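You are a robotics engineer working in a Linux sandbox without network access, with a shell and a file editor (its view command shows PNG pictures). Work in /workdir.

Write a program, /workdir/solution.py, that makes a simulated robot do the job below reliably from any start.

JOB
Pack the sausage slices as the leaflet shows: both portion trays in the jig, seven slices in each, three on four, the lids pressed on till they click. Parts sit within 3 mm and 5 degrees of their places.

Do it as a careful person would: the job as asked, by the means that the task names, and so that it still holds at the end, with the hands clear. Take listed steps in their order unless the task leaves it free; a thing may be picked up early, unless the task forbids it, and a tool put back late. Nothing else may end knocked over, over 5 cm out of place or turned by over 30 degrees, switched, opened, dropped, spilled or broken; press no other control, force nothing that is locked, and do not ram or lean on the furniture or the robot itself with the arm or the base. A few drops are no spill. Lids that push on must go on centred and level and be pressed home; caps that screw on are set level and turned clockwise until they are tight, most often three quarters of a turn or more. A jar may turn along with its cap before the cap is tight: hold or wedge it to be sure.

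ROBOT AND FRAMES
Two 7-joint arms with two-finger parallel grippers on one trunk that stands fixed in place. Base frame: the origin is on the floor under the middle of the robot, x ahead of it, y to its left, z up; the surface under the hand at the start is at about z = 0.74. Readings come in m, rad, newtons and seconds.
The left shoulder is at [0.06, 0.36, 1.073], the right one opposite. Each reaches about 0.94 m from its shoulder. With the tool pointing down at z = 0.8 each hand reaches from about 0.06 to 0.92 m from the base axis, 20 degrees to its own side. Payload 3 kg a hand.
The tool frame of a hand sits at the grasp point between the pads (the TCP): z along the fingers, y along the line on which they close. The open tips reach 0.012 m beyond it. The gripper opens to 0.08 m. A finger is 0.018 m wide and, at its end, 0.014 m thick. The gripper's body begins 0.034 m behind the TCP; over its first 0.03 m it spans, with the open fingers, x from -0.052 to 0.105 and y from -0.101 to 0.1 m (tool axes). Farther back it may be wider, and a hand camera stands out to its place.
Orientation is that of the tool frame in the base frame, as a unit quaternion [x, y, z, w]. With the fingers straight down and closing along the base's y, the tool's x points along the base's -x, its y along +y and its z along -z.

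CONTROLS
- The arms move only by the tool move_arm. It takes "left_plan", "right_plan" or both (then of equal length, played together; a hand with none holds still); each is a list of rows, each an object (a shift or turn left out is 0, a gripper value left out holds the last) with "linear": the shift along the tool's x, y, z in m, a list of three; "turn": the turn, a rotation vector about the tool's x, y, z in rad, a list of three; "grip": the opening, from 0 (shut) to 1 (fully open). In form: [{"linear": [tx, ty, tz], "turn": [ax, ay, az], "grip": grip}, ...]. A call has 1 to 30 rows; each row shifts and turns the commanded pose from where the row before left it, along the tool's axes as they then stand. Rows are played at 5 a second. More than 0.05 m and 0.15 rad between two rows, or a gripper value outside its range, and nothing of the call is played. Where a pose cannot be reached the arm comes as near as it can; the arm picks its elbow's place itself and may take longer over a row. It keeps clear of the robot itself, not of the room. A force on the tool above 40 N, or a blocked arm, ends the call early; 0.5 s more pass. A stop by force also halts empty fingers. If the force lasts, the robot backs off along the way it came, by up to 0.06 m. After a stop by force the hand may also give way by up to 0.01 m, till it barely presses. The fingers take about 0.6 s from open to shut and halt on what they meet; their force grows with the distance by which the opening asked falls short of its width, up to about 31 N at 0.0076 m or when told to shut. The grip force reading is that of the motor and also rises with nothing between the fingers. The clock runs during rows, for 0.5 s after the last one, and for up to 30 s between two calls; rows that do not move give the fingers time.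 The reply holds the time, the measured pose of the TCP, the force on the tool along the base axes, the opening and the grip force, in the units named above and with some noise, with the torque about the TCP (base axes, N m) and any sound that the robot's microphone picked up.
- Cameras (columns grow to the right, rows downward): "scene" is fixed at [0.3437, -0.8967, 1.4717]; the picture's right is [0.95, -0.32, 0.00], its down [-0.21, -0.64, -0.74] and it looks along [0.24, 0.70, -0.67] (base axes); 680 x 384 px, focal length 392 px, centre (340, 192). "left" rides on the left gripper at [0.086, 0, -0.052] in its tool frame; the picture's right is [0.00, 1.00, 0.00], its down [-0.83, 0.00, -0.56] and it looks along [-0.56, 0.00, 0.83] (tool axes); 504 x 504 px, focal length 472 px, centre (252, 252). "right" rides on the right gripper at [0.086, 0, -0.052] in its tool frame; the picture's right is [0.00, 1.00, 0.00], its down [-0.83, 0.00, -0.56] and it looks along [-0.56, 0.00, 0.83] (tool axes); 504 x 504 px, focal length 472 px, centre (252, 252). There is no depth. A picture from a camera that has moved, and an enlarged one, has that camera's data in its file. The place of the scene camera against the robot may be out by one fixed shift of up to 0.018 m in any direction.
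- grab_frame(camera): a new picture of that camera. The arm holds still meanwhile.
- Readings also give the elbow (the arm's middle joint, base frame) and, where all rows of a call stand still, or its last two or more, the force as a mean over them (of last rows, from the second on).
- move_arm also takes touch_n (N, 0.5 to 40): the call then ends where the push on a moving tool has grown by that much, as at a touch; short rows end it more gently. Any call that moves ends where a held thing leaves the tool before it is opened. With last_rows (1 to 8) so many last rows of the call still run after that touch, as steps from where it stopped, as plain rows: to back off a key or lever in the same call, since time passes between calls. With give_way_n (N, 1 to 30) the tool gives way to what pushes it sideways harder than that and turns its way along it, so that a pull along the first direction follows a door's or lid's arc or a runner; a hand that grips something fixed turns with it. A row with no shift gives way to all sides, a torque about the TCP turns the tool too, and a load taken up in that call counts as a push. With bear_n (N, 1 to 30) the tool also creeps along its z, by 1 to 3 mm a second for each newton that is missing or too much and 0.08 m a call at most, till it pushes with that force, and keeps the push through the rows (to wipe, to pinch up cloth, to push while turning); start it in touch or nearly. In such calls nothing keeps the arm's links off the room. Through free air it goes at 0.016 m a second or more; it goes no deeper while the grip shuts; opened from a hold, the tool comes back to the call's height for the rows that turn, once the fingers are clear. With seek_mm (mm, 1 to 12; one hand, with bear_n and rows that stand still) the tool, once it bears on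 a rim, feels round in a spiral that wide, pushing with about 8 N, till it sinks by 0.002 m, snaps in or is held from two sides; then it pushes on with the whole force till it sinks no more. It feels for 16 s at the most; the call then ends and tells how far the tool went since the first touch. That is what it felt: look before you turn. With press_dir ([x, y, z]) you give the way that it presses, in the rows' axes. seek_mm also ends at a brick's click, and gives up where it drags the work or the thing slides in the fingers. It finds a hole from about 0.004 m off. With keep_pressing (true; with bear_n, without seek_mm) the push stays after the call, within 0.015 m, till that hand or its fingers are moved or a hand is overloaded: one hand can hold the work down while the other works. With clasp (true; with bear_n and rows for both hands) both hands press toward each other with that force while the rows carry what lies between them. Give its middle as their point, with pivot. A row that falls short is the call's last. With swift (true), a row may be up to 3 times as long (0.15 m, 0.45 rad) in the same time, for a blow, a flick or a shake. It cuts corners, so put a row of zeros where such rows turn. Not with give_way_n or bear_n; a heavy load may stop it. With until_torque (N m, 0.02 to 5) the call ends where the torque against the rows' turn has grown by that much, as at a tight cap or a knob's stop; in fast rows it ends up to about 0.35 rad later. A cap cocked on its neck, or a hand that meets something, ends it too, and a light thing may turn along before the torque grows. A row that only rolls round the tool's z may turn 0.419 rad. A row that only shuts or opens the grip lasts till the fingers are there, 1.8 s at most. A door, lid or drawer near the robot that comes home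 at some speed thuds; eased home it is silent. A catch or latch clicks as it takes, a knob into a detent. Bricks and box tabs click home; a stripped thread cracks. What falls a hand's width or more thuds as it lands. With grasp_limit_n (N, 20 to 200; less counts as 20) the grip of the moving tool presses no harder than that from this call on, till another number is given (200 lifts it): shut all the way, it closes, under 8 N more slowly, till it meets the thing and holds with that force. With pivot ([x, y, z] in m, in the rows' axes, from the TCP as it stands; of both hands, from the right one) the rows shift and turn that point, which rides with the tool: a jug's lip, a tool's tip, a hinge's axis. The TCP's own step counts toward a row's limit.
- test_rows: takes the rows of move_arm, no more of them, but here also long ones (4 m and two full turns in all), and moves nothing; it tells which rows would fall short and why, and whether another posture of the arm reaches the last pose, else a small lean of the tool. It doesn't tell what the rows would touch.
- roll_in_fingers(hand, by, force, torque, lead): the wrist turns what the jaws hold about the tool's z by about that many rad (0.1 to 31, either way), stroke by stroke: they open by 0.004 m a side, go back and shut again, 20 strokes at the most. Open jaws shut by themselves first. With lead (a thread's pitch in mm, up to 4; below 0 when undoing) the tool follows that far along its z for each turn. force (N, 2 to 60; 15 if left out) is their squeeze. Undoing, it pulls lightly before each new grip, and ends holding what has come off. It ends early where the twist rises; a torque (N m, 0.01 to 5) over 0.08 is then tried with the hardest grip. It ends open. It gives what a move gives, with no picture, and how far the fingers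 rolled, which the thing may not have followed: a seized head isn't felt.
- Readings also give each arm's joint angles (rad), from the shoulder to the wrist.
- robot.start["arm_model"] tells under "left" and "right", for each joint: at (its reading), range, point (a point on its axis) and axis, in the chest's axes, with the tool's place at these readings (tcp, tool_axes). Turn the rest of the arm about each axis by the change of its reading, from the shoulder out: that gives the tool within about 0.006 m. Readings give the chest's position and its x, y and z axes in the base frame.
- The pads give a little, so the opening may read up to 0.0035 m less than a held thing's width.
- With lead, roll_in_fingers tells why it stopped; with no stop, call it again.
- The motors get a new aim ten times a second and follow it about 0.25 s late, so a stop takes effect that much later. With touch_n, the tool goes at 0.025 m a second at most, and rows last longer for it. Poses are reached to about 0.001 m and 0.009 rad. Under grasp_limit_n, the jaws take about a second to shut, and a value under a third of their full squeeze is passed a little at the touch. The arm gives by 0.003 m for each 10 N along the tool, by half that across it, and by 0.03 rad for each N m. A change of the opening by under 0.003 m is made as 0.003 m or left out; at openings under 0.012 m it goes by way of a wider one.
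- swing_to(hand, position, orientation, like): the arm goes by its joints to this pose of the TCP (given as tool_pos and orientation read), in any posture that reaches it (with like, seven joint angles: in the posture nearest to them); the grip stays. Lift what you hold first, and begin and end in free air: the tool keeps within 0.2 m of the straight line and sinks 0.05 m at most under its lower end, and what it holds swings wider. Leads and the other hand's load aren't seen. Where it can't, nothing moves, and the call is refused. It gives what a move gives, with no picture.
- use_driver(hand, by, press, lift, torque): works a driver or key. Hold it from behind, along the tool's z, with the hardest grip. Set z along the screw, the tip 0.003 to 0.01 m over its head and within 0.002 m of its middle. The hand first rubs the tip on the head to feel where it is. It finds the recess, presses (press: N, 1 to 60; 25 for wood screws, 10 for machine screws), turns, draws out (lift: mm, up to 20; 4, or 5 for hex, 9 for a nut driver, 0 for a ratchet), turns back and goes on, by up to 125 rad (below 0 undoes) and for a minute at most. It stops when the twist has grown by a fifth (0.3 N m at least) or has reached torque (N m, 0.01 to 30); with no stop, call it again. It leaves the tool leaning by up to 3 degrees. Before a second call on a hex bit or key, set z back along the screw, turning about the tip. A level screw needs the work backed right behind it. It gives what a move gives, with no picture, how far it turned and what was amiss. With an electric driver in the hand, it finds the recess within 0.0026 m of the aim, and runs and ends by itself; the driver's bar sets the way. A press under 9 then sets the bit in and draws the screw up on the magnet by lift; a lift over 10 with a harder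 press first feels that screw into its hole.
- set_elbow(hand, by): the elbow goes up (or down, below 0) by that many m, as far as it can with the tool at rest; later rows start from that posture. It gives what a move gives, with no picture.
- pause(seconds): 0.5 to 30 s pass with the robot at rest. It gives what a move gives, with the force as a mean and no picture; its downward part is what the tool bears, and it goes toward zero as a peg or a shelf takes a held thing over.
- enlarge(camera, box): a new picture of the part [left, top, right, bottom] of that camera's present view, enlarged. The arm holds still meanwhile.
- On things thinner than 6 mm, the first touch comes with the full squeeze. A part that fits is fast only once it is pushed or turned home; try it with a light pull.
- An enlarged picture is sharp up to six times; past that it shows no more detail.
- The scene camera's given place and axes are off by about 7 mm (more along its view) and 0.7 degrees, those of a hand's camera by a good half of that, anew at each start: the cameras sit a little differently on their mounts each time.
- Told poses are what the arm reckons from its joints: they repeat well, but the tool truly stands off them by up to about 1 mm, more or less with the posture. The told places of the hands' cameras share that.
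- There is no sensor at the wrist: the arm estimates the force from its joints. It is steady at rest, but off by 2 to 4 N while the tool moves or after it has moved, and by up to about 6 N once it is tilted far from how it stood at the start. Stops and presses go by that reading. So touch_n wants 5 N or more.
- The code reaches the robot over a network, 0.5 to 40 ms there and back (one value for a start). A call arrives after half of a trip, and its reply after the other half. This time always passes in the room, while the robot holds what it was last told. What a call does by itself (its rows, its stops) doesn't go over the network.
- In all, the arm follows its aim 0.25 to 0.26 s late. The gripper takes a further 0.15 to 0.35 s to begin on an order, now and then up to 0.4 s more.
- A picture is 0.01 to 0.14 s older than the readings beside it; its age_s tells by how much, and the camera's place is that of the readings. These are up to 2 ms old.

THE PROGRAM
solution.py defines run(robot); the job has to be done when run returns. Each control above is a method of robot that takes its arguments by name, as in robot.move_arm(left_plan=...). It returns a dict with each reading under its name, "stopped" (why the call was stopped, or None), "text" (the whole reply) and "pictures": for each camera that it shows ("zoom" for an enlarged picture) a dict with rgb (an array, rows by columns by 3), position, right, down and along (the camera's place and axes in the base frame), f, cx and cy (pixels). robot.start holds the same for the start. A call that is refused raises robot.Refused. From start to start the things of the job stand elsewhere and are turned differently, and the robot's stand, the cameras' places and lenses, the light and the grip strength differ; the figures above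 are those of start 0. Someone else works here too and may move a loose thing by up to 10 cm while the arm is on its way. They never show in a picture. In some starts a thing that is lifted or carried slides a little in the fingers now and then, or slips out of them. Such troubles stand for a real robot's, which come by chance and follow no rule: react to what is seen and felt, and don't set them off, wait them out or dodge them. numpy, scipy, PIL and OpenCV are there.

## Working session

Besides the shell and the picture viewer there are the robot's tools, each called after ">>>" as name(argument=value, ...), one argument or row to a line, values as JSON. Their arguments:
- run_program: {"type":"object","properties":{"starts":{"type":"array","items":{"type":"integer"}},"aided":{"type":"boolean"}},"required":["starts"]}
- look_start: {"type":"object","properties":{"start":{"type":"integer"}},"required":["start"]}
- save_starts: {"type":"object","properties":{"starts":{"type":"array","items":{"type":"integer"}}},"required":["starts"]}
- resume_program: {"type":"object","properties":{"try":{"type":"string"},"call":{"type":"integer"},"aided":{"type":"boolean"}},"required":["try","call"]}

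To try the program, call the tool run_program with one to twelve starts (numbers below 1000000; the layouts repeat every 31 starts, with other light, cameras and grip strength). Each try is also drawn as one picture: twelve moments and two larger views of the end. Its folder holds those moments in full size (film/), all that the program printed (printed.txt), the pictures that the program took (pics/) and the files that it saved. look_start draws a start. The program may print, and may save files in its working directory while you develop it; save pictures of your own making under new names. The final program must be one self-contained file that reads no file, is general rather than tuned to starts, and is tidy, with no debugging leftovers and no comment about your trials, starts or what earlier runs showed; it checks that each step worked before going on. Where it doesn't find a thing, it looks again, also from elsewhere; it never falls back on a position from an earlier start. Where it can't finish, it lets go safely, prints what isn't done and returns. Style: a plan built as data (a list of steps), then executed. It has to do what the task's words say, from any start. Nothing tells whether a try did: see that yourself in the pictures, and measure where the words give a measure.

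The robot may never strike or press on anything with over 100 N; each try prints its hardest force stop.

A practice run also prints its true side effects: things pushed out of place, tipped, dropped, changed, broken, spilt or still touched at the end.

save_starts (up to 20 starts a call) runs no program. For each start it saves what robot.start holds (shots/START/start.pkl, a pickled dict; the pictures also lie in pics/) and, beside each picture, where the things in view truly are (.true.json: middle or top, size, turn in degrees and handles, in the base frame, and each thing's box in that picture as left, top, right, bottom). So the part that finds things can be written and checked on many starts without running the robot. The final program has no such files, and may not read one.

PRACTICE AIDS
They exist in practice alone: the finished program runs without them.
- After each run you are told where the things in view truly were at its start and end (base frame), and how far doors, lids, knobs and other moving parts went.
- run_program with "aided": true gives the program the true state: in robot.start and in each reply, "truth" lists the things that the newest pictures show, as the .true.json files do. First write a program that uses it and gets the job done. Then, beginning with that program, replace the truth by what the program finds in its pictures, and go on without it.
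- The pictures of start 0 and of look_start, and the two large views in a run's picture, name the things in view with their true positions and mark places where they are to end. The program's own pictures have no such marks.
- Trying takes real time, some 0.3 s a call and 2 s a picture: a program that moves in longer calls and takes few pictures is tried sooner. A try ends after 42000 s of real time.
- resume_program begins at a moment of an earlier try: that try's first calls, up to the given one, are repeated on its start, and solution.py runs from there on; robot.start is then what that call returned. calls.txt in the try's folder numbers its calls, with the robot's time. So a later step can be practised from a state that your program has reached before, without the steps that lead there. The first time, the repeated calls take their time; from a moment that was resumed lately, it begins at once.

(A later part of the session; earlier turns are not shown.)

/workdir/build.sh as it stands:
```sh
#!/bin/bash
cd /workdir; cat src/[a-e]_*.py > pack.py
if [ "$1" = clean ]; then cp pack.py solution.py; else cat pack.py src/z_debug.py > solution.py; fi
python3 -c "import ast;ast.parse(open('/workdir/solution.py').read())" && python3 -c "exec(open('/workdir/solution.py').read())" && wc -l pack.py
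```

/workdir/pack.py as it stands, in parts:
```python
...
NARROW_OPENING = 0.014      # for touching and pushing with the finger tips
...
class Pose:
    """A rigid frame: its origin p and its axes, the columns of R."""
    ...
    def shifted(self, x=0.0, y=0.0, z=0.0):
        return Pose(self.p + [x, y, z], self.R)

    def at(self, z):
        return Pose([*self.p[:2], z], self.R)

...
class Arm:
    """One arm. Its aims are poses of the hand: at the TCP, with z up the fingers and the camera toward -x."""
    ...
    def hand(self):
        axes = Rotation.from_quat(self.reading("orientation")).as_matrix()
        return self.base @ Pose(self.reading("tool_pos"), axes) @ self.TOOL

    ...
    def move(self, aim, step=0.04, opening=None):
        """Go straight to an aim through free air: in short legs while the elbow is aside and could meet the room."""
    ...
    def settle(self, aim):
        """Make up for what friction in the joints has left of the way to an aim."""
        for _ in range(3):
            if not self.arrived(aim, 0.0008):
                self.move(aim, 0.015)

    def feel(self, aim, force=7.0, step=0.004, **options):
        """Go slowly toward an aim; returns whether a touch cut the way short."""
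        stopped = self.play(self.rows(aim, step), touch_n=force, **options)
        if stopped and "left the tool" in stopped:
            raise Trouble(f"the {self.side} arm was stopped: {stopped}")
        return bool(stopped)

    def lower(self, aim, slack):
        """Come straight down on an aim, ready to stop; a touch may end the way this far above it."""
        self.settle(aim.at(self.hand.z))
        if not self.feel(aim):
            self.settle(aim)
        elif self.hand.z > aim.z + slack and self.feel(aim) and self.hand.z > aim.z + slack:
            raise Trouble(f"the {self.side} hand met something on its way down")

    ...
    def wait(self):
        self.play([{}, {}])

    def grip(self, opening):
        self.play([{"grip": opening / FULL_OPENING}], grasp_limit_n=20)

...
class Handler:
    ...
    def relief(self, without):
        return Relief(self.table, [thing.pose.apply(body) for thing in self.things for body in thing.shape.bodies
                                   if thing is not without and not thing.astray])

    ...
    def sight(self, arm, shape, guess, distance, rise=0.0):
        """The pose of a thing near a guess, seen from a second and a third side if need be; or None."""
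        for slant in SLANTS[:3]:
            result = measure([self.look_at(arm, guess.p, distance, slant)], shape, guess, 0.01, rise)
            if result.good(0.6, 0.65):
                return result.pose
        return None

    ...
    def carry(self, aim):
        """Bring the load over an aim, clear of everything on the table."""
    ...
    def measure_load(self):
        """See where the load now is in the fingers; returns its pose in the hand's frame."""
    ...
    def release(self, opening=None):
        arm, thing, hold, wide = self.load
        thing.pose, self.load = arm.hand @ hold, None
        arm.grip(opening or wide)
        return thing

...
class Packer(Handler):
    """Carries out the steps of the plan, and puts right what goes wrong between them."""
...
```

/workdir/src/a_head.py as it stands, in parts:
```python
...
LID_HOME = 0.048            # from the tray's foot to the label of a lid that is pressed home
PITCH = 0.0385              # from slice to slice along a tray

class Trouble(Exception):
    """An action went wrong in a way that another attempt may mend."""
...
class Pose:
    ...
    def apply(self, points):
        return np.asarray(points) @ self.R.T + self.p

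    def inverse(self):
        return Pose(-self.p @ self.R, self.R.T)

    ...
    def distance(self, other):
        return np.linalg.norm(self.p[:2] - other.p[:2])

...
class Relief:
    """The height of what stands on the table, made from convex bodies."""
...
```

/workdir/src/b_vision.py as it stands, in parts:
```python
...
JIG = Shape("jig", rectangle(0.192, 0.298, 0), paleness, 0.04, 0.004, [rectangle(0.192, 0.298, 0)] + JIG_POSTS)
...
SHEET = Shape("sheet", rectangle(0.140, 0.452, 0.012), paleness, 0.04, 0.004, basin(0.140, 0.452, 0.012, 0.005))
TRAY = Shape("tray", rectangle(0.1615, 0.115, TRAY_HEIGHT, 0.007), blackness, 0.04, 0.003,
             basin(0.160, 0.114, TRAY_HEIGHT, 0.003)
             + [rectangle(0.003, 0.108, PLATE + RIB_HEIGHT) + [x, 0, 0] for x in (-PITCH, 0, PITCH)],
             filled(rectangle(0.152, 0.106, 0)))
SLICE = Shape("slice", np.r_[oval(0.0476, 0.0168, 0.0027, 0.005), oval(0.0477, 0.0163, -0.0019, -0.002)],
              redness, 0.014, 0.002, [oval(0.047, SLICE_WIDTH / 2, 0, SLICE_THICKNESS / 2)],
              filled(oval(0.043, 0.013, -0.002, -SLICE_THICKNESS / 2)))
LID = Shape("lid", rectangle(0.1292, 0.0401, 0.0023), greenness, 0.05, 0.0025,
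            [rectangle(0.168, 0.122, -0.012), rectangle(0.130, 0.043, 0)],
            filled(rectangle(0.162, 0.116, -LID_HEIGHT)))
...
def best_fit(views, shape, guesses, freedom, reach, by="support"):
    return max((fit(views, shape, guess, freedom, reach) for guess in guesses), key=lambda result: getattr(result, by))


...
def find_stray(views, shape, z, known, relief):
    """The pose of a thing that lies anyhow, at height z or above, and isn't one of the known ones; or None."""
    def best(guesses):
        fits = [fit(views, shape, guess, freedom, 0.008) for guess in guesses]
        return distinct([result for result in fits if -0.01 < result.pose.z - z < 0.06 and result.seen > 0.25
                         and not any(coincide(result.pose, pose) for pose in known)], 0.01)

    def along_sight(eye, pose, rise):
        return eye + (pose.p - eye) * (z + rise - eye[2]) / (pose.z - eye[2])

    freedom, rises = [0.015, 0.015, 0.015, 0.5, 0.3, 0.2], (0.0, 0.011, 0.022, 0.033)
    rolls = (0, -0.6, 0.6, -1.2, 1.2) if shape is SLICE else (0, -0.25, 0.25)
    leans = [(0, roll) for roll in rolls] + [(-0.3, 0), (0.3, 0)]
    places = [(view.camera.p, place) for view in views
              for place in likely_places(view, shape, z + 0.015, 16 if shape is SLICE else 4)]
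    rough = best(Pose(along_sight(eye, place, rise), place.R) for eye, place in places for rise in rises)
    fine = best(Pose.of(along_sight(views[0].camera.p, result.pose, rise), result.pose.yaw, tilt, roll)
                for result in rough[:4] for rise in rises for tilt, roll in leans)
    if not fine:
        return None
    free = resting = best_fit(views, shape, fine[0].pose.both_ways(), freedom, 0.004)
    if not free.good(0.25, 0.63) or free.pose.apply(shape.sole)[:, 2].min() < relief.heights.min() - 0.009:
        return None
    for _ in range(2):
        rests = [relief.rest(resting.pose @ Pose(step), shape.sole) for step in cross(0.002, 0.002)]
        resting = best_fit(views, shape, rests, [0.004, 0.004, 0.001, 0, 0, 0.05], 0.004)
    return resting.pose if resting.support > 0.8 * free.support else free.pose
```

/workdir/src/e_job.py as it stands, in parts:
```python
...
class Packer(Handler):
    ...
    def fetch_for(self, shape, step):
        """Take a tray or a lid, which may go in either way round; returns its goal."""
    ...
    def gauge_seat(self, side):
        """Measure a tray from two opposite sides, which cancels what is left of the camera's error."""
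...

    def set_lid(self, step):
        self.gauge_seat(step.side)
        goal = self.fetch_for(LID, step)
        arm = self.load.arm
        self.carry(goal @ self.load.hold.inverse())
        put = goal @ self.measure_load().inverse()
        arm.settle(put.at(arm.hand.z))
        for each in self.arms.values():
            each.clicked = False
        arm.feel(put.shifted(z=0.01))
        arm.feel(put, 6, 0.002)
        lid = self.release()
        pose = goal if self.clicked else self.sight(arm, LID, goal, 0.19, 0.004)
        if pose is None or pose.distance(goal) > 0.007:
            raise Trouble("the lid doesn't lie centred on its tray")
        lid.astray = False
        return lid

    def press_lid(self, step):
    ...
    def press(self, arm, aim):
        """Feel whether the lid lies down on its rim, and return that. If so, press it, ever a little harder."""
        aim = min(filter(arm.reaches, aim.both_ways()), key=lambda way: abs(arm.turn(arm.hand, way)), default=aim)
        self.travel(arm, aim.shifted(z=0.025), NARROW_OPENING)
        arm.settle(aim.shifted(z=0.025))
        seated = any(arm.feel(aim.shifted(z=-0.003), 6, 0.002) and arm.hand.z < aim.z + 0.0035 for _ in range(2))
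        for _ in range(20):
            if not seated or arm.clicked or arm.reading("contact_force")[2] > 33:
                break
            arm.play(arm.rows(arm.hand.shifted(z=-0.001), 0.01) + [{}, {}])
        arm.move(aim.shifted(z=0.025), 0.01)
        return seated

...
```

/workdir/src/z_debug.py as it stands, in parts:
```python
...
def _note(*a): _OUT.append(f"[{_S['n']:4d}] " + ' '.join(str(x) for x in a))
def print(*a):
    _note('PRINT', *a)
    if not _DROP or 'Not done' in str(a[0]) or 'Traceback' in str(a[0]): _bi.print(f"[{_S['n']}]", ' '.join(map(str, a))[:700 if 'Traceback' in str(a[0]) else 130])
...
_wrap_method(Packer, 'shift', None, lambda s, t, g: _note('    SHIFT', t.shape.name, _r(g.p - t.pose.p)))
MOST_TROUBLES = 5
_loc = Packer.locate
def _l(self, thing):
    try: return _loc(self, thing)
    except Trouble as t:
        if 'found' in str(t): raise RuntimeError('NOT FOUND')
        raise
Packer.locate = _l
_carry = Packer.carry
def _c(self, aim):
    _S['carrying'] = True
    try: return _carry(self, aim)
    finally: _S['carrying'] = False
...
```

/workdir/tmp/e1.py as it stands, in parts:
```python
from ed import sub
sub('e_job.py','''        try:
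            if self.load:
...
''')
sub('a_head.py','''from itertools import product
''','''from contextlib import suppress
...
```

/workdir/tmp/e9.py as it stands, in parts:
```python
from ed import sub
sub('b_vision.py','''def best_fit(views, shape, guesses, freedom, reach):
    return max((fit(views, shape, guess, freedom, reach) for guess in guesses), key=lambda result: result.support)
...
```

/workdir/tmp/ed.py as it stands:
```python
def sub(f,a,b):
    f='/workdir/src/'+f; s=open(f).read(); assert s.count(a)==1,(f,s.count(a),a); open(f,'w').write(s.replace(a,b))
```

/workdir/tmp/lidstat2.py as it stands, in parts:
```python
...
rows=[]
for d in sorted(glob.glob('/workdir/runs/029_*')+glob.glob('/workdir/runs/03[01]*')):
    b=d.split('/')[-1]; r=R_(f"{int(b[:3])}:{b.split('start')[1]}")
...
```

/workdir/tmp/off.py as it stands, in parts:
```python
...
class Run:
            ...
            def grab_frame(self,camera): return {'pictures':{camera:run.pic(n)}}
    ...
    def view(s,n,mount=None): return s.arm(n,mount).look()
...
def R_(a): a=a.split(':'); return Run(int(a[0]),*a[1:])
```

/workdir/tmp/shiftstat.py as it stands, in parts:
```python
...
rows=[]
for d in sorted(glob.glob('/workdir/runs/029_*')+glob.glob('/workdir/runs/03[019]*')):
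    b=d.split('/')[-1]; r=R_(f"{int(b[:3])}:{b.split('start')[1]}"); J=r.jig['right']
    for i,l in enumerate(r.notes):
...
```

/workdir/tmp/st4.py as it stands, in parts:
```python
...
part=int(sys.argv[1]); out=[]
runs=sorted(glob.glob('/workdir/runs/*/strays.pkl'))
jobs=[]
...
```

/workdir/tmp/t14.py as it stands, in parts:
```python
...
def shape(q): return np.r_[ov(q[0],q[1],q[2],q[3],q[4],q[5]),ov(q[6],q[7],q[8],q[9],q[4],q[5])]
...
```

```bash
cd /workdir && cat pack.py > solution.py && cat >> solution.py <<'E'


def run(robot):
    np.set_printoptions(precision=1, suppress=True, linewidth=170)
    arm = Arm(robot, "right")
    out = open("exp.txt", "w")
    def state():
        robot.grab_frame(camera="right"); robot.enlarge(camera="scene", box=[260, 130, 420, 260])
        arm.wait(); T = arm.reply["truth"]
        c = lambda name: np.array([t["centre"] + [t["yaw"] / 1000, t["tilt"] / 1000] for t in T if t["name"] == name and abs(t["centre"][1] + 0.205) < 0.05 and t["centre"][0] < 0.72]) * 1000
        return c("tray lid"), c("portion tray"), c("frozen sausage slice")
    top = arm.hand
    for dx, dy, fall in [(0, 2.5, 7), (0, -2.5, 7), (3.5, 0, 7), (-3.5, 0, 7), (0, 3.5, 7), (0, -3.5, 7), (4.5, 0, 7), (-4.5, 0, 7), (2, 2, 7), (-2, -2, 7), (0, 1.5, 6), (0, -1.5, 6), (1.5, 0, 6), (-1.5, 0, 6), (0, 1.5, 9), (0, -1.5, 9), (0, 2, 9), (0, -2, 9)]:
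        lid, tray, sl = state()
        off = lid[0, :2] - arm.hand.p[:2] * 1000
        aim = Pose([*((tray[0, :2] + [dx, dy] - off) / 1000), top.z], top.R)
        arm.move(aim, 0.01); arm.settle(aim)
        arm.lower(aim.at(top.z + (0.7825 + fall / 1000 - lid[0, 2] / 1000)), 0.01)
        lid, tray, sl = state(); h0 = arm.hand.p * 1000
        arm.grip(0.062); arm.wait()
        lid1, tray1, sl1 = state()
        text = ""
        if lid1[0, 2] - tray1[0, 2] > 22.5 or lid1[0, 4] > 0:
            press = Pose([*(tray1[0, :2] / 1000), 0.8044], top.R)
            arm.move(arm.hand.at(0.83), 0.01); arm.move(press.at(0.83), 0.01, NARROW_OPENING); arm.wait()
            _, _, sl1 = state()
            touched = arm.feel(press.shifted(z=-0.003), 6, 0.002); z = arm.hand.z - press.z
            arm.move(press.at(0.83), 0.01)
            lid2, tray2, sl2 = state()
            moved = np.array([min((s - sl1)[:, :2], key=np.linalg.norm) for s in sl2])
            text = f"TOUCH {touched} {z * 1000:.1f} lid {(lid2 - tray2)[0]} tray {(tray2 - tray1)[0, :2]} slice {moved[np.hypot(*moved.T).argmax()]}"
            arm.grip(0.062)
        else:
            lid2 = lid1
        print((dx, dy, fall), "is", h0[:2] + off - tray[0, :2], (lid - tray)[0, 2], "after", (lid1 - tray1)[0], "tray", (tray1 - tray)[0, :2], text, file=out, flush=True)
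        arm.lower(Pose([*((lid2[0, :2] - [0.9, 0]) / 1000), lid2[0, 2] / 1000 + 0.0115], top.R), 0.01)
        arm.grip(0.035); arm.wait()
        arm.move(arm.hand.at(top.z), 0.004)
E
```

```text
(no output)
```

>>> resume_program(
  try="033_start26",
  call=653,
  aided=true,
)

```text
start 26: the program crashed; ended at 1105 s after 25 calls; force stops 0; side effects: none; picture: runs/043_start26/film.png
truly, at the start (base frame, m): portion tray middle [0.605, 0.113, 0.756], turned 117.0 degrees; frozen sausage slice middle [0.825, 0.302, 0.749], turned -3.0 degrees; frozen sausage slice middle [0.818, 0.241, 0.749], turned 175.0 degrees; frozen sausage slice middle [0.825, 0.18, 0.749], turned 2.0 degrees; frozen sausage slice middle [0.823, 0.119, 0.749], turned -179.0 degrees; frozen sausage slice middle [0.82, 0.058, 0.749], turned 3.0 degrees; frozen sausage slice middle [0.823, -0.003, 0.749], turned 175.0 degrees; frozen sausage slice middle [0.822, -0.064, 0.749], turned -5.0 degrees; portion tray middle [0.572, -0.369, 0.756], turned -86.0 degrees; frozen sausage slice middle [0.818, -0.193, 0.749], turned 6.0 degrees; frozen sausage slice middle [0.817, -0.254, 0.749], turned -174.0 degrees; frozen sausage slice middle [0.821, -0.315, 0.749], turned 2.0 degrees; frozen sausage slice middle [0.83, -0.376, 0.749], turned -178.0 degrees; frozen sausage slice middle [0.829, -0.437, 0.749], turned -1.0 degrees; frozen sausage slice middle [0.835, -0.498, 0.749], turned -177.0 degrees; frozen sausage slice middle [0.831, -0.559, 0.749], turned 5.0 degrees
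truly, at the end (base frame, m): portion tray middle [0.632, -0.053, 0.76], turned 90.0 degrees; frozen sausage slice middle [0.613, -0.052, 0.753], turned -90.0 degrees; frozen sausage slice middle [0.575, -0.052, 0.753], turned -90.0 degrees; frozen sausage slice middle [0.651, -0.052, 0.753], turned -90.0 degrees; frozen sausage slice middle [0.593, -0.052, 0.764], turned -89.0 degrees; frozen sausage slice middle [0.67, -0.053, 0.764], turned -90.0 degrees; frozen sausage slice middle [0.632, -0.052, 0.764], turned -90.0 degrees; portion tray middle [0.632, -0.205, 0.76], turned -90.0 degrees; frozen sausage slice middle [0.67, -0.204, 0.764], turned -91.0 degrees; frozen sausage slice middle [0.69, -0.204, 0.753], turned -90.0 degrees; frozen sausage slice middle [0.576, -0.206, 0.753], turned -90.0 degrees; frozen sausage slice middle [0.613, -0.206, 0.753], turned -90.0 degrees; frozen sausage slice middle [0.65, -0.205, 0.753], turned -91.0 degrees; frozen sausage slice middle [0.593, -0.205, 0.764], turned -90.0 degrees; frozen sausage slice middle [0.631, -0.204, 0.764], turned -90.0 degrees; tray lid middle [0.488, 0.313, 0.751], turned -8.0 degrees
Traceback (most recent call last):
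  File "solution.py", line 1383, in run
    text = f"TOUCH {touched} {z * 1000:.1f} lid {(lid2 - tray2)[0]} tray {(tray2 - tray1)[0, :2]} slice {moved[np.hypot(*moved.T).argmax()]}"
                                                  ~~~~~^~~~~~~
ValueError: operands could not be broadcast together with shapes (0,) (1,5)
```

```bash
cd /workdir && cat runs/043_start26/exp.txt
```

```text
(no output)
```

```bash
cd /workdir && python3 - <<'E'
s=open('solution.py').read()
s=s.replace('''            lid2, tray2, sl2 = state()
''','''            arm.grip(0.062); arm.lower(press.at(0.797), 0.01)
            lid2, tray2, sl2 = state()
            if not len(lid2): lid2 = tray2 + [0, 0, 22.1, 0, 0]
''')
s=s.replace('''        text = ""
''','''        text = ""
        if not len(lid1): lid1 = lid - [0, 0, 4.9, 0, 0]
''')
s=s.replace('''        off = lid[0, :2] - arm.hand.p[:2] * 1000
''','''        if not len(lid): lid = np.array([[*(arm.hand.p * 1000 + [0.9, 0, -11.5]), -90, 0]])
        off = lid[0, :2] - arm.hand.p[:2] * 1000
''')
s=s.replace('''        lid, tray, sl = state(); h0 = arm.hand.p * 1000
''','''        lid, tray, sl = state(); h0 = arm.hand.p * 1000
        if not len(lid): lid = np.array([[*(arm.hand.p * 1000 + [0.9, 0, -11.5]), -90, 0]])
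''')
open('solution.py','w').write(s)
E
```

```text
(no output)
```

>>> resume_program(
  try="033_start26",
  call=653,
  aided=true,
)

```text
start 26: the program ran to its end; ended at 1501 s after 484 calls; force stops 0; side effects: sp lid is still touched; picture: runs/044_start26/film.png
truly, at the start (base frame, m): portion tray middle [0.605, 0.113, 0.756], turned 117.0 degrees; frozen sausage slice middle [0.825, 0.302, 0.749], turned -3.0 degrees; frozen sausage slice middle [0.818, 0.241, 0.749], turned 175.0 degrees; frozen sausage slice middle [0.825, 0.18, 0.749], turned 2.0 degrees; frozen sausage slice middle [0.823, 0.119, 0.749], turned -179.0 degrees; frozen sausage slice middle [0.82, 0.058, 0.749], turned 3.0 degrees; frozen sausage slice middle [0.823, -0.003, 0.749], turned 175.0 degrees; frozen sausage slice middle [0.822, -0.064, 0.749], turned -5.0 degrees; portion tray middle [0.572, -0.369, 0.756], turned -86.0 degrees; frozen sausage slice middle [0.818, -0.193, 0.749], turned 6.0 degrees; frozen sausage slice middle [0.817, -0.254, 0.749], turned -174.0 degrees; frozen sausage slice middle [0.821, -0.315, 0.749], turned 2.0 degrees; frozen sausage slice middle [0.83, -0.376, 0.749], turned -178.0 degrees; frozen sausage slice middle [0.829, -0.437, 0.749], turned -1.0 degrees; frozen sausage slice middle [0.835, -0.498, 0.749], turned -177.0 degrees; frozen sausage slice middle [0.831, -0.559, 0.749], turned 5.0 degrees
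truly, at the end (base frame, m): portion tray middle [0.632, -0.053, 0.76], turned 90.0 degrees; frozen sausage slice middle [0.613, -0.052, 0.753], turned -90.0 degrees; frozen sausage slice middle [0.575, -0.052, 0.753], turned -90.0 degrees; frozen sausage slice middle [0.593, -0.052, 0.764], turned -89.0 degrees; frozen sausage slice middle [0.632, -0.052, 0.764], turned -90.0 degrees; portion tray middle [0.632, -0.204, 0.76], turned -90.0 degrees; frozen sausage slice middle [0.671, -0.204, 0.764], turned -91.0 degrees; frozen sausage slice middle [0.69, -0.204, 0.753], turned -90.0 degrees; frozen sausage slice middle [0.571, -0.206, 0.753], turned -89.0 degrees; frozen sausage slice middle [0.612, -0.206, 0.753], turned -90.0 degrees; frozen sausage slice middle [0.65, -0.205, 0.753], turned -91.0 degrees; frozen sausage slice middle [0.592, -0.205, 0.764], turned -89.0 degrees; frozen sausage slice middle [0.631, -0.204, 0.764], turned -89.0 degrees; tray lid middle [0.488, 0.313, 0.751], turned -8.0 degrees; tray lid middle [0.632, -0.204, 0.794], turned -90.0 degrees; slice sheet middle [0.826, -0.376, 0.746], turned -88.0 degrees
```

```bash
cd /workdir && cat runs/044_start26/exp.txt
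```

```text
(0, 2.5, 7) is [-0.2  2.8] 30.0 after [ 0.  3. 24.  1.  2.] tray [0. 0.] TOUCH True 3.8 lid [ 0.  3. 24.  1.  2.] tray [0. 0.] slice [0. 0.]
(0, -2.5, 7) is [-0.3 -2.4] 29.0 after [ 0. -3. 24.  1.  3.] tray [0. 0.] TOUCH True 4.0 lid [ 0. -2. 24.  1.  2.] tray [0. 0.] slice [0. 0.]
(3.5, 0, 7) is [3.5 0.6] 30.0 after [ 4.  0. 24.  0.  2.] tray [0. 0.] TOUCH True 3.3 lid [ 4.  0. 24.  0.  2.] tray [0. 0.] slice [1. 0.]
(-3.5, 0, 7) is [-3.2  0. ] 30.0 after [-4.  1. 24.  0.  2.] tray [0. 0.] TOUCH True 3.2 lid [-4.  1. 24.  0.  2.] tray [0. 0.] slice [1. 0.]
(0, 3.5, 7) is [-0.2  3.1] 31.0 after [ 0. -1. 22.  0.  0.] tray [0. 0.] 
(0, -3.5, 7) is [ 0.5 -3.9] 29.0 after [ 1. -4. 24.  0.  3.] tray [0. 0.] TOUCH True 3.7 lid [ 1. -4. 24.  0.  3.] tray [0. 0.] slice [1. 0.]
(4.5, 0, 7) is [ 4.9 -0.1] 31.0 after [ 4.  1. 24.  0.  2.] tray [0. 0.] TOUCH True 3.3 lid [ 4.  1. 24.  0.  2.] tray [0. 0.] slice [0. 0.]
(-4.5, 0, 7) is [-4.4  0.3] 30.0 after [-5.  0. 24.  0.  2.] tray [0. 0.] TOUCH True 3.3 lid [-5.  0. 24.  0.  2.] tray [0. 0.] slice [1. 0.]
(2, 2, 7) is [2.2 1.6] 30.0 after [ 0.  0. 22.  0.  0.] tray [-1.  0.] 
(-2, -2, 7) is [-2.2 -2. ] 30.0 after [-2.  0. 24. -1.  2.] tray [0. 0.] TOUCH True 3.3 lid [-3.  0. 24. -1.  2.] tray [1. 0.] slice [1. 0.]
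(0, 1.5, 6) is [0.  1.2] 28.0 after [ 0.  0. 22.  0.  0.] tray [0. 0.] 
(0, -1.5, 6) is [ 0.  -1.4] 29.0 after [-1.  0. 22.  1.  0.] tray [0. 1.] 
(1.5, 0, 6) is [1.9 0. ] 28.0 after [ 0.  0. 22.  0.  0.] tray [0. 0.] 
(-1.5, 0, 6) is [-2.  -0.3] 28.0 after [-2.  0. 24.  0.  2.] tray [0. 0.] TOUCH True 2.7 lid [ 0.  0. 22.  0.  0.] tray [0. 0.] slice [-4.  0.]
(0, 1.5, 9) is [0.3 1.4] 32.0 after [ 0.  0. 22. -1.  0.] tray [0. 0.] 
(0, -1.5, 9) is [ 0.1 -1.5] 32.0 after [ 0.  0. 22.  0.  0.] tray [0. 0.] 
(0, 2, 9) is [0.4 2.4] 33.0 after [ 1.  3. 24.  0.  3.] tray [0. 0.] TOUCH True 3.6 lid [ 1.  4. 24.  0.  3.] tray [0. 0.] slice [1. 0.]
(0, -2, 9) is [ 0.1 -2.3] 33.0 after [ 0.  0. 22.  0.  0.] tray [1. 0.] 
```

```bash
cd /workdir/tmp && grep -h -B3 "press_lid" ../runs/029_*/notes.txt ../runs/03*/notes.txt | grep "measure lid" | sed 's/.*moved//' | cut -c1-50 | paste - - ; grep -h -A1 "press_lid" ../runs/029_*/notes.txt ../runs/03*/notes.txt | grep -o "\[[0-9.]*, [-0-9.]*, 80[0-9.]*\]" | tr '\n' ' '; grep -h "mount" ../runs/029_*/notes.txt ../runs/03*/notes.txt | grep -o ", 74[0-9.]*\]" | tr '\n' ' '
```

```text
 [1.3, 0.1, -0.8] -0.1 seen 1.00 sup 1.00 	 [-0.3, -0.3, 0.2] 0.2 seen 1.00 sup 1.00 
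 [0.3, -0.4, 0.3] 0.4 seen 1.00 sup 0.93 	 [0.4, 0.0, -0.1] -0.3 seen 1.00 sup 0.98 
 [-0.1, 0.6, 0.3] -0.4 seen 1.00 sup 0.98 	 [0.3, -0.3, -0.7] 0.1 seen 1.00 sup 1.00 
 [0.4, 0.8, 0.4] -0.3 seen 1.00 sup 1.00 	 [0.2, -0.2, 0.3] -0.1 seen 1.00 sup 1.00 
 [-0.7, 0.8, 0.0] 0.1 seen 1.00 sup 1.00 	 [0.8, -0.3, -0.1] -0.3 seen 1.00 sup 1.00 
 [1.0, -0.4, 0.2] -0.4 seen 1.00 sup 1.00 	 [0.3, 0.6, 0.3] -0.0 seen 1.00 sup 1.00 
 [1.1, 0.4, 0.4] 0.3 seen 1.00 sup 1.00 	 [-0.1, 0.1, -0.2] -0.2 seen 1.00 sup 1.00 
 [0.9, -0.3, 0.7] -0.1 seen 1.00 sup 0.97 	 [0.7, 0.8, 0.9] 0.0 seen 1.00 sup 1.00 
 [-0.8, 0.6, 0.0] 0.1 seen 1.00 sup 1.00 	 [0.5, 0.2, 0.8] 0.3 seen 1.00 sup 1.00 
 [0.7, -0.4, -0.2] 0.1 seen 1.00 sup 0.94 	 [0.3, -0.2, 0.2] 0.2 seen 1.00 sup 1.00 
 [1.3, -0.1, 0.2] 0.2 seen 1.00 sup 0.89 	 [0.8, 0.1, -1.0] 0.1 seen 1.00 sup 0.99 
 [0.8, -0.5, 0.2] -0.3 seen 1.00 sup 0.93 	 [0.3, -0.7, 0.4] 0.2 seen 1.00 sup 1.00 
 [0.6, 0.3, 0.4] -0.5 seen 1.00 sup 0.99 	 [0.6, 0.1, 0.1] -0.7 seen 1.00 sup 0.96 
[632.7, -203.7, 805.7] [632.1, -52.5, 805.6] [632.3, -205.1, 805.4] [631.8, -54.0, 805.6] [580.5, -153.5, 805.4] [581.4, -4.9, 805.2] [583.6, -205.9, 806.6] [581.8, -54.0, 805.0] [581.4, -154.5, 805.5] [582.2, -2.3, 805.6] [581.5, -156.1, 805.0] [583.6, -2.0, 806.3] [582.0, -154.7, 805.9] [582.5, -3.6, 806.0] [631.6, -204.8, 805.4] [631.3, -53.3, 805.3] [632.5, -204.2, 805.6] [632.4, -53.4, 805.5] [582.9, -204.2, 806.5] [582.7, -52.2, 805.7] [581.3, -204.4, 805.7] [582.1, -52.3, 805.4] [631.4, -103.6, 806.0] [633.0, 47.1, 805.5] [632.4, -204.8, 805.4] [631.2, -54.5, 805.6] , 744.1] , 744.1] , 744.5] , 744.5] , 745.3] , 743.8] , 744.3] , 744.6] , 744.0] , 744.0] , 745.3] , 743.8] , 744.4] , 744.5] , 743.9] , 744.6] , 744.7] , 744.8] , 744.0] , 743.9] , 744.5] , 744.2] , 745.1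] , 744.3] , 744.3] , 744.5] , 744.7] , 743.9] , 744.4] , 744.5] 
```

```bash
cd /workdir/tmp && python3 - <<'E'
from ed import sub
sub('a_head.py','''PITCH = 0.0385 ''','''LID_OVERLAP = 0.007         # how far over its home a lid's skirt is just clear of the tray's rim
PITCH = 0.0385 ''')
sub('e_job.py','''    def set_lid(self, step):
        self.gauge_seat(step.side)
        goal = self.fetch_for(LID, step)
        arm = self.load.arm
        self.carry(goal @ self.load.hold.inverse())
        put = goal @ self.measure_load().inverse()
        arm.settle(put.at(arm.hand.z))
        for each in self.arms.values():
            each.clicked = False
        arm.feel(put.shifted(z=0.01))
        arm.feel(put, 6, 0.002)
        lid = self.release()
        pose = goal if self.clicked else self.sight(arm, LID, goal, 0.19, 0.004)
        if pose is None or pose.distance(goal) > 0.007:
            raise Trouble("the lid doesn't lie centred on its tray")
        lid.astray = False
        return lid
''','''    def set_lid(self, step):
        """Let a lid go at the rim, so that it centres itself. Pushed on, it would jolt the tray and the slices."""
        self.gauge_seat(step.side)
        goal = self.fetch_for(LID, step)
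        arm = self.load.arm
        self.carry(goal @ self.load.hold.inverse())
        for each in self.arms.values():
            each.clicked = False
        arm.lower((goal @ self.measure_load().inverse()).shifted(z=LID_OVERLAP), 0.002)
        lid = self.release()
        pose = goal if self.clicked else self.sight(arm, LID, goal, 0.19, 0.004)
        slack = 0.0013 + 0.0003 * self.troubles[step]
        if pose is None or pose.distance(goal) > 2 * slack or pose.z > goal.z + slack:
            raise Trouble("the lid doesn't lie centred and level on its tray")
        lid.astray = False
        return lid
''')
sub('e_job.py','arm.hand.z < aim.z + 0.0035 for','arm.hand.z < aim.z + 0.0027 for')
sub('b_vision.py','''        resting = best_fit(views, shape, rests, [0.004, 0.004, 0.001, 0, 0, 0.05], 0.004)''','''        resting = best_fit(views, shape, rests, [0.004, 0.004, 0 if shape is LID else 0.001, 0, 0, 0.05], 0.004)''')
E
cd /workdir && ./build.sh && cd tmp && cat > straylid.py <<'E'
from off import *
from multiprocessing import Pool
def job(a):
    b,k=a; r=R_(f"{int(b[:3])}:{b.split('start')[1]}"); s=pickle.load(open(r.dir+'/strays.pkl','rb'))[k]
    ns=sorted(n for n in r.file if n<=s['n'])[-s['nviews']:]; SH={x.name:x for x in (JIG,SHEET,TRAY,SLICE,LID)}
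    rel=Relief(s['table'],[Pose(p,R).apply(body) for nm,p,R,astray in s['things'] if not astray for body in SH[nm].bodies])
    p=find_stray([r.view(n) for n in ns],LID,s['z'],[Pose(*q) for q in s['known']],rel)
    o=s['found'] and Pose(*s['found'])
    return b,s['n'],'old',o and (np.round((o.p-[0,0,s['z']])*1000,1),round(np.degrees(o.lean),1)),'new',p and (np.round((p.p-[0,0,s['z']])*1000,1),round(np.degrees(p.lean),1))
J=[(d.split('/')[-1],k) for d in sorted(glob.glob('/workdir/runs/029_*')+glob.glob('/workdir/runs/03[01]*')) for k,s in enumerate(pickle.load(open(d+'/strays.pkl','rb'))) if s['shape']=='lid']
with Pool(4) as P:
    for o in P.imap(job,J): print(*[str(x).replace('array','').replace('np.float64','') for x in o])
E
timeout 550 python3 straylid.py
```

```text
1352 pack.py
029_start18 800 old (([561.2, 273.7,  -1.9]), (0.0)) new (([561.6, 273.8,  -0. ]), (0.0))
029_start44 733 old (([ 586.2, -600.2,   -1.8]), (0.0)) new (([ 586.3, -599.9,   -0. ]), (0.0))
029_start44 798 old (([632.9,  96.9,  -0.4]), (1.4)) new (([632.3,  96.9,   2.2]), (1.4))
029_start44 806 old (([632.3,  95.9,  -0.2]), (1.4)) new (([631.6,  96.4,   2.1]), (1.4))
030_start17 651 old (([ 576.3, -323. ,   -3. ]), (0.0)) new (([ 576.1, -322.4,    0. ]), (0.0))
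030_start17 720 old (([574.5,  88.3,  20. ]), (22.7)) new (([574.1,  88.5,  19. ]), (22.7))
030_start17 728 old (([574. ,  87.6,  20.1]), (23.1)) new (([573.8,  87.6,  19.4]), (23.6))
030_start17 749 old (([565.8, 365.7,  -2.2]), (0.0)) new (([565.9, 366.2,   0. ]), (0.0))
030_start19 679 old (([ 530.9, -356.6,   -2.4]), (0.0)) new (([ 530.9, -356.2,   -0. ]), (0.0))
030_start19 687 old (([ 531.2, -355.8,   -2.8]), (0.0)) new (([ 531.2, -355.9,   -0. ]), (0.0))
030_start19 754 old (([573.4,  41.6,  19.2]), (21.6)) new (([573.2,  41.7,  17.8]), (21.0))
030_start19 762 old (([573.1,  40.9,  19.7]), (22.3)) new (([572.5,  40.7,  18.4]), (21.4))
030_start19 785 old (([543.5, 296. ,  -2. ]), (0.0)) new (([543.3, 295.9,  -0. ]), (0.0))
030_start46 669 old (([ 574.4, -181.4,   33.2]), (0.0)) new (([ 573.5, -181.5,   33.6]), (5.6))
030_start46 696 old (([ 461.5, -500.7,   -0.2]), (0.0)) new (([ 461.5, -500.7,   -0. ]), (0.0))
030_start46 768 old (([581.9,   2.2,  31.5]), (0.0)) new (([581.9,   2.1,  31. ]), (3.0))
030_start46 787 old (([451. , 372.2,  -2.2]), (0.0)) new (([451. , 372.6,  -0. ]), (0.0))
```

```bash
cd /workdir/tmp && python3 - <<'E'
from ed import sub
sub('b_vision.py','''[0.004, 0.004, 0 if shape is LID else 0.001, 0, 0, 0.05], 0.004)
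    return resting.pose if resting.support > 0.8 * free.support else free.pose
''','''[0.004, 0.004, 0.001, 0, 0, 0.05], 0.004)
    pose = resting.pose if resting.support > 0.8 * free.support else free.pose
    sunk = relief.heights.min() - pose.apply(shape.sole)[:, 2].max()        # how deep it seems to lie in the table
    return pose.shifted(z=max(0.0, sunk))
''')
E
cd /workdir && ./build.sh && awk 'length>120' pack.py && cd tmp && timeout 550 python3 straylid.py; cat smoke.py | head -30
```

```text
1354 pack.py
029_start18 800 old (([561.2, 273.7,  -1.9]), (0.0)) new (([561.2, 273.7,  -0. ]), (0.0))
029_start44 733 old (([ 586.2, -600.2,   -1.8]), (0.0)) new (([ 586.2, -600.2,   -0. ]), (0.0))
029_start44 798 old (([632.9,  96.9,  -0.4]), (1.4)) new (([632.9,  96.8,  -0.3]), (1.4))
029_start44 806 old (([632.3,  95.9,  -0.2]), (1.4)) new (([632.3,  95.9,  -0.1]), (1.4))
030_start17 651 old (([ 576.3, -323. ,   -3. ]), (0.0)) new (([ 576.4, -323. ,    0. ]), (0.0))
030_start17 720 old (([574.5,  88.3,  20. ]), (22.7)) new (([574.5,  88.3,  19.9]), (23.0))
030_start17 728 old (([574. ,  87.6,  20.1]), (23.1)) new (([574. ,  87.6,  20.1]), (23.1))
030_start17 749 old (([565.8, 365.7,  -2.2]), (0.0)) new (([565.8, 365.7,   0. ]), (0.0))
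030_start19 679 old (([ 530.9, -356.6,   -2.4]), (0.0)) new (([ 530.9, -356.6,   -0. ]), (0.0))
030_start19 687 old (([ 531.2, -355.8,   -2.8]), (0.0)) new (([ 531.2, -355.8,   -0. ]), (0.0))
030_start19 754 old (([573.4,  41.6,  19.2]), (21.6)) new (([573.3,  41.6,  19.3]), (21.6))
030_start19 762 old (([573.1,  40.9,  19.7]), (22.3)) new (([573. ,  40.9,  19.6]), (22.3))
030_start19 785 old (([543.5, 296. ,  -2. ]), (0.0)) new (([543.5, 295.9,  -0. ]), (0.0))
030_start46 669 old (([ 574.4, -181.4,   33.2]), (0.0)) new (([ 574.4, -181.4,   33.2]), (0.0))
030_start46 696 old (([ 461.5, -500.7,   -0.2]), (0.0)) new (([ 461.5, -500.7,   -0. ]), (0.0))
030_start46 768 old (([581.9,   2.2,  31.5]), (0.0)) new (([581.9,   2.2,  31.5]), (0.0))
030_start46 787 old (([451. , 372.2,  -2.2]), (0.0)) new (([450.9, 372.3,  -0. ]), (0.0))
# replays the replies of an earlier run to solution.py, as a check for plain errors
import sys,os
from off import R_
r=R_(sys.argv[1]); N=int(sys.argv[2])
os.makedirs('/tmp/smoke',exist_ok=True); os.chdir('/tmp/smoke')
class Done(BaseException): pass
class Rob:
    start=r.start; i=0; last=r.start
    class Refused(Exception): pass
    def __getattr__(s,name):
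        def call(**k):
            while s.i<len(r.log) and r.log[s.i][0]=='set_elbow' and name!='set_elbow': s.i+=1
            if s.i>=min(N,len(r.log)): print('replayed',s.i); raise Done
            nm,kk,rep=r.log[s.i]
            if name=='set_elbow' and nm!=name: return s.last
            if nm!=name or (nm=='move_arm' and ('left_plan' in k)!=('left_plan' in kk)): print('diverged at',s.i+1,name,nm); raise Done
            s.i+=1; rep=dict(rep)
            if nm=='grab_frame': rep['pictures']={k['camera']:r.pic(s.i)}
            else: s.last=rep
            return rep
        return call
G={}; exec(open('/workdir/solution.py').read(),G)
try: G['run'](Rob())
except Done: pass
```

```bash
cd /workdir && python3 - <<'E'
s=open('src/z_debug.py').read()
s=s.replace('''MOST_TROUBLES = 5
''','''MOST_TROUBLES = 5
_PERCH = True
_ml = Packer.measure_load
def _m(self):
    hold = _ml(self); t = self.load.thing
    if _PERCH and t.shape is LID and not getattr(t, 'perched', 0):
        t.perched = 1; k = int(self.jig.p[0] * 1e5) + 2 * (self.load.arm.side == 'left') + (self.load.arm.side == 'left')
        d = [(0.0035, 0), (0, 0.003), (-0.0035, 0), (0, -0.003)][k % 4]; _note('    PERCH', d)
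        return hold.shifted(*d)
    return hold
Packer.measure_load = _m
''')
open('src/z_debug.py','w').write(s)
E
./build.sh && cd tmp && python3 smoke.py 39:26 60
```

```text
1354 pack.py
replayed 60
```

>>> run_program(
  starts=[37,38,39],
  aided=true,
)

```text
start 37: the program ran to its end; ended at 1243 s after 742 calls; force stops 0; side effects: none; picture: runs/045_start37/film.png
truly, at the start (base frame, m): portion tray middle [0.438, 0.068, 0.756], turned -72.0 degrees; frozen sausage slice middle [0.784, 0.302, 0.749], turned -4.0 degrees; frozen sausage slice middle [0.776, 0.241, 0.749], turned 174.0 degrees; frozen sausage slice middle [0.782, 0.18, 0.749], turned 1.0 degrees; frozen sausage slice middle [0.779, 0.119, 0.749], turned 180.0 degrees; frozen sausage slice middle [0.775, 0.058, 0.749], turned 2.0 degrees; frozen sausage slice middle [0.778, -0.003, 0.749], turned 174.0 degrees; frozen sausage slice middle [0.775, -0.064, 0.749], turned -6.0 degrees; portion tray middle [0.569, -0.353, 0.756], turned -88.0 degrees; frozen sausage slice middle [0.767, -0.206, 0.749], turned 3.0 degrees; frozen sausage slice middle [0.763, -0.267, 0.749], turned -177.0 degrees; frozen sausage slice middle [0.763, -0.328, 0.749], turned -1.0 degrees; frozen sausage slice middle [0.77, -0.389, 0.749], turned 179.0 degrees; frozen sausage slice middle [0.765, -0.45, 0.749], turned -4.0 degrees; frozen sausage slice middle [0.768, -0.511, 0.749], turned 180.0 degrees; frozen sausage slice middle [0.761, -0.572, 0.749], turned 2.0 degrees
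truly, at the end (base frame, m): portion tray middle [0.582, -0.053, 0.76], turned -90.0 degrees; frozen sausage slice middle [0.621, -0.053, 0.764], turned -89.0 degrees; frozen sausage slice middle [0.524, -0.052, 0.753], turned -90.0 degrees; frozen sausage slice middle [0.64, -0.053, 0.753], turned -90.0 degrees; frozen sausage slice middle [0.562, -0.053, 0.753], turned -90.0 degrees; frozen sausage slice middle [0.602, -0.054, 0.753], turned -90.0 degrees; frozen sausage slice middle [0.581, -0.053, 0.764], turned -90.0 degrees; frozen sausage slice middle [0.544, -0.053, 0.764], turned -91.0 degrees; portion tray middle [0.582, -0.205, 0.76], turned -90.0 degrees; frozen sausage slice middle [0.62, -0.206, 0.764], turned -90.0 degrees; frozen sausage slice middle [0.523, -0.206, 0.753], turned -90.0 degrees; frozen sausage slice middle [0.563, -0.206, 0.753], turned -91.0 degrees; frozen sausage slice middle [0.601, -0.205, 0.753], turned -90.0 degrees; frozen sausage slice middle [0.543, -0.205, 0.764], turned -90.0 degrees; frozen sausage slice middle [0.582, -0.205, 0.764], turned -90.0 degrees; tray lid middle [0.582, -0.053, 0.781], turned -90.0 degrees
[412] lay_slice right 1 1: the right hand met something on its way down
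[559] set_lid right: the lid doesn't lie centred and level on its tray
[653] set_lid left: the lid doesn't lie centred and level on its tray

start 38: the program ran to its end; ended at 1350 s after 790 calls; force stops 0; side effects: none; picture: runs/045_start38/film.png
truly, at the start (base frame, m): portion tray middle [0.572, 0.116, 0.756], turned 99.0 degrees; frozen sausage slice middle [0.789, 0.295, 0.749], turned 5.0 degrees; frozen sausage slice middle [0.79, 0.234, 0.749], turned -178.0 degrees; frozen sausage slice middle [0.804, 0.174, 0.749], turned 10.0 degrees; frozen sausage slice middle [0.81, 0.114, 0.749], turned -172.0 degrees; frozen sausage slice middle [0.815, 0.053, 0.749], turned 10.0 degrees; frozen sausage slice middle [0.826, -0.007, 0.749], turned -178.0 degrees; frozen sausage slice middle [0.832, -0.068, 0.749], turned 3.0 degrees; portion tray middle [0.611, -0.385, 0.756], turned -87.0 degrees; frozen sausage slice middle [0.824, -0.194, 0.749], turned 4.0 degrees; frozen sausage slice middle [0.821, -0.255, 0.749], turned -176.0 degrees; frozen sausage slice middle [0.823, -0.316, 0.749], turned 0.0 degrees; frozen sausage slice middle [0.831, -0.377, 0.749], turned 180.0 degrees; frozen sausage slice middle [0.827, -0.438, 0.749], turned -3.0 degrees; frozen sausage slice middle [0.832, -0.499, 0.749], turned -179.0 degrees; frozen sausage slice middle [0.826, -0.56, 0.749], turned 3.0 degrees
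truly, at the end (base frame, m): portion tray middle [0.631, -0.054, 0.76], turned 90.0 degrees; frozen sausage slice middle [0.651, -0.054, 0.753], turned -90.0 degrees; frozen sausage slice middle [0.575, -0.053, 0.753], turned -90.0 degrees; frozen sausage slice middle [0.689, -0.053, 0.753], turned -90.0 degrees; frozen sausage slice middle [0.613, -0.053, 0.753], turned -90.0 degrees; frozen sausage slice middle [0.593, -0.053, 0.764], turned -90.0 degrees; frozen sausage slice middle [0.669, -0.053, 0.764], turned -90.0 degrees; frozen sausage slice middle [0.631, -0.053, 0.764], turned -89.0 degrees; portion tray middle [0.632, -0.205, 0.76], turned -90.0 degrees; frozen sausage slice middle [0.67, -0.206, 0.764], turned -89.0 degrees; frozen sausage slice middle [0.689, -0.205, 0.753], turned -92.0 degrees; frozen sausage slice middle [0.574, -0.205, 0.753], turned -89.0 degrees; frozen sausage slice middle [0.613, -0.205, 0.753], turned -90.0 degrees; frozen sausage slice middle [0.651, -0.205, 0.753], turned -90.0 degrees; frozen sausage slice middle [0.594, -0.205, 0.764], turned -90.0 degrees; frozen sausage slice middle [0.631, -0.206, 0.764], turned -90.0 degrees
[114] load_tray left: a tray is no longer where it was seen
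[584] set_lid right: the lid doesn't lie centred and level on its tray
[698] set_lid left: the lid doesn't lie centred and level on its tray

start 39: the program ran to its end; ended at 1261 s after 763 calls; force stops 0; side effects: none; picture: runs/045_start39/film.png
truly, at the start (base frame, m): portion tray middle [0.593, 0.128, 0.756], turned -98.0 degrees; frozen sausage slice middle [0.785, 0.3, 0.749], turned -4.0 degrees; frozen sausage slice middle [0.777, 0.239, 0.749], turned 174.0 degrees; frozen sausage slice middle [0.784, 0.178, 0.749], turned 1.0 degrees; frozen sausage slice middle [0.78, 0.117, 0.749], turned -180.0 degrees; frozen sausage slice middle [0.777, 0.056, 0.749], turned 2.0 degrees; frozen sausage slice middle [0.779, -0.005, 0.749], turned 174.0 degrees; frozen sausage slice middle [0.777, -0.066, 0.749], turned -6.0 degrees; portion tray middle [0.494, -0.379, 0.756], turned -85.0 degrees; frozen sausage slice middle [0.769, -0.197, 0.749], turned -3.0 degrees; frozen sausage slice middle [0.759, -0.257, 0.749], turned 177.0 degrees; frozen sausage slice middle [0.753, -0.318, 0.749], turned -7.0 degrees; frozen sausage slice middle [0.754, -0.379, 0.749], turned 173.0 degrees; frozen sausage slice middle [0.743, -0.44, 0.749], turned -10.0 degrees; frozen sausage slice middle [0.74, -0.501, 0.749], turned 174.0 degrees; frozen sausage slice middle [0.728, -0.561, 0.749], turned -4.0 degrees
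truly, at the end (base frame, m): portion tray middle [0.582, -0.052, 0.76], turned -90.0 degrees; frozen sausage slice middle [0.621, -0.052, 0.764], turned -89.0 degrees; frozen sausage slice middle [0.525, -0.052, 0.753], turned -89.0 degrees; frozen sausage slice middle [0.64, -0.051, 0.753], turned -90.0 degrees; frozen sausage slice middle [0.564, -0.051, 0.753], turned -90.0 degrees; frozen sausage slice middle [0.601, -0.051, 0.753], turned -90.0 degrees; frozen sausage slice middle [0.582, -0.051, 0.764], turned -90.0 degrees; frozen sausage slice middle [0.543, -0.052, 0.764], turned -90.0 degrees; portion tray middle [0.582, -0.204, 0.76], turned -90.0 degrees; frozen sausage slice middle [0.619, -0.204, 0.764], turned -89.0 degrees; frozen sausage slice middle [0.544, -0.205, 0.764], turned -89.0 degrees; frozen sausage slice middle [0.601, -0.205, 0.753], turned -89.0 degrees; frozen sausage slice middle [0.639, -0.204, 0.753], turned -90.0 degrees; frozen sausage slice middle [0.525, -0.204, 0.753], turned -91.0 degrees; frozen sausage slice middle [0.563, -0.205, 0.753], turned -90.0 degrees; frozen sausage slice middle [0.581, -0.205, 0.764], turned -90.0 degrees
[577] set_lid right: the lid doesn't lie centred and level on its tray
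[669] set_lid left: the lid doesn't lie centred and level on its tray
```

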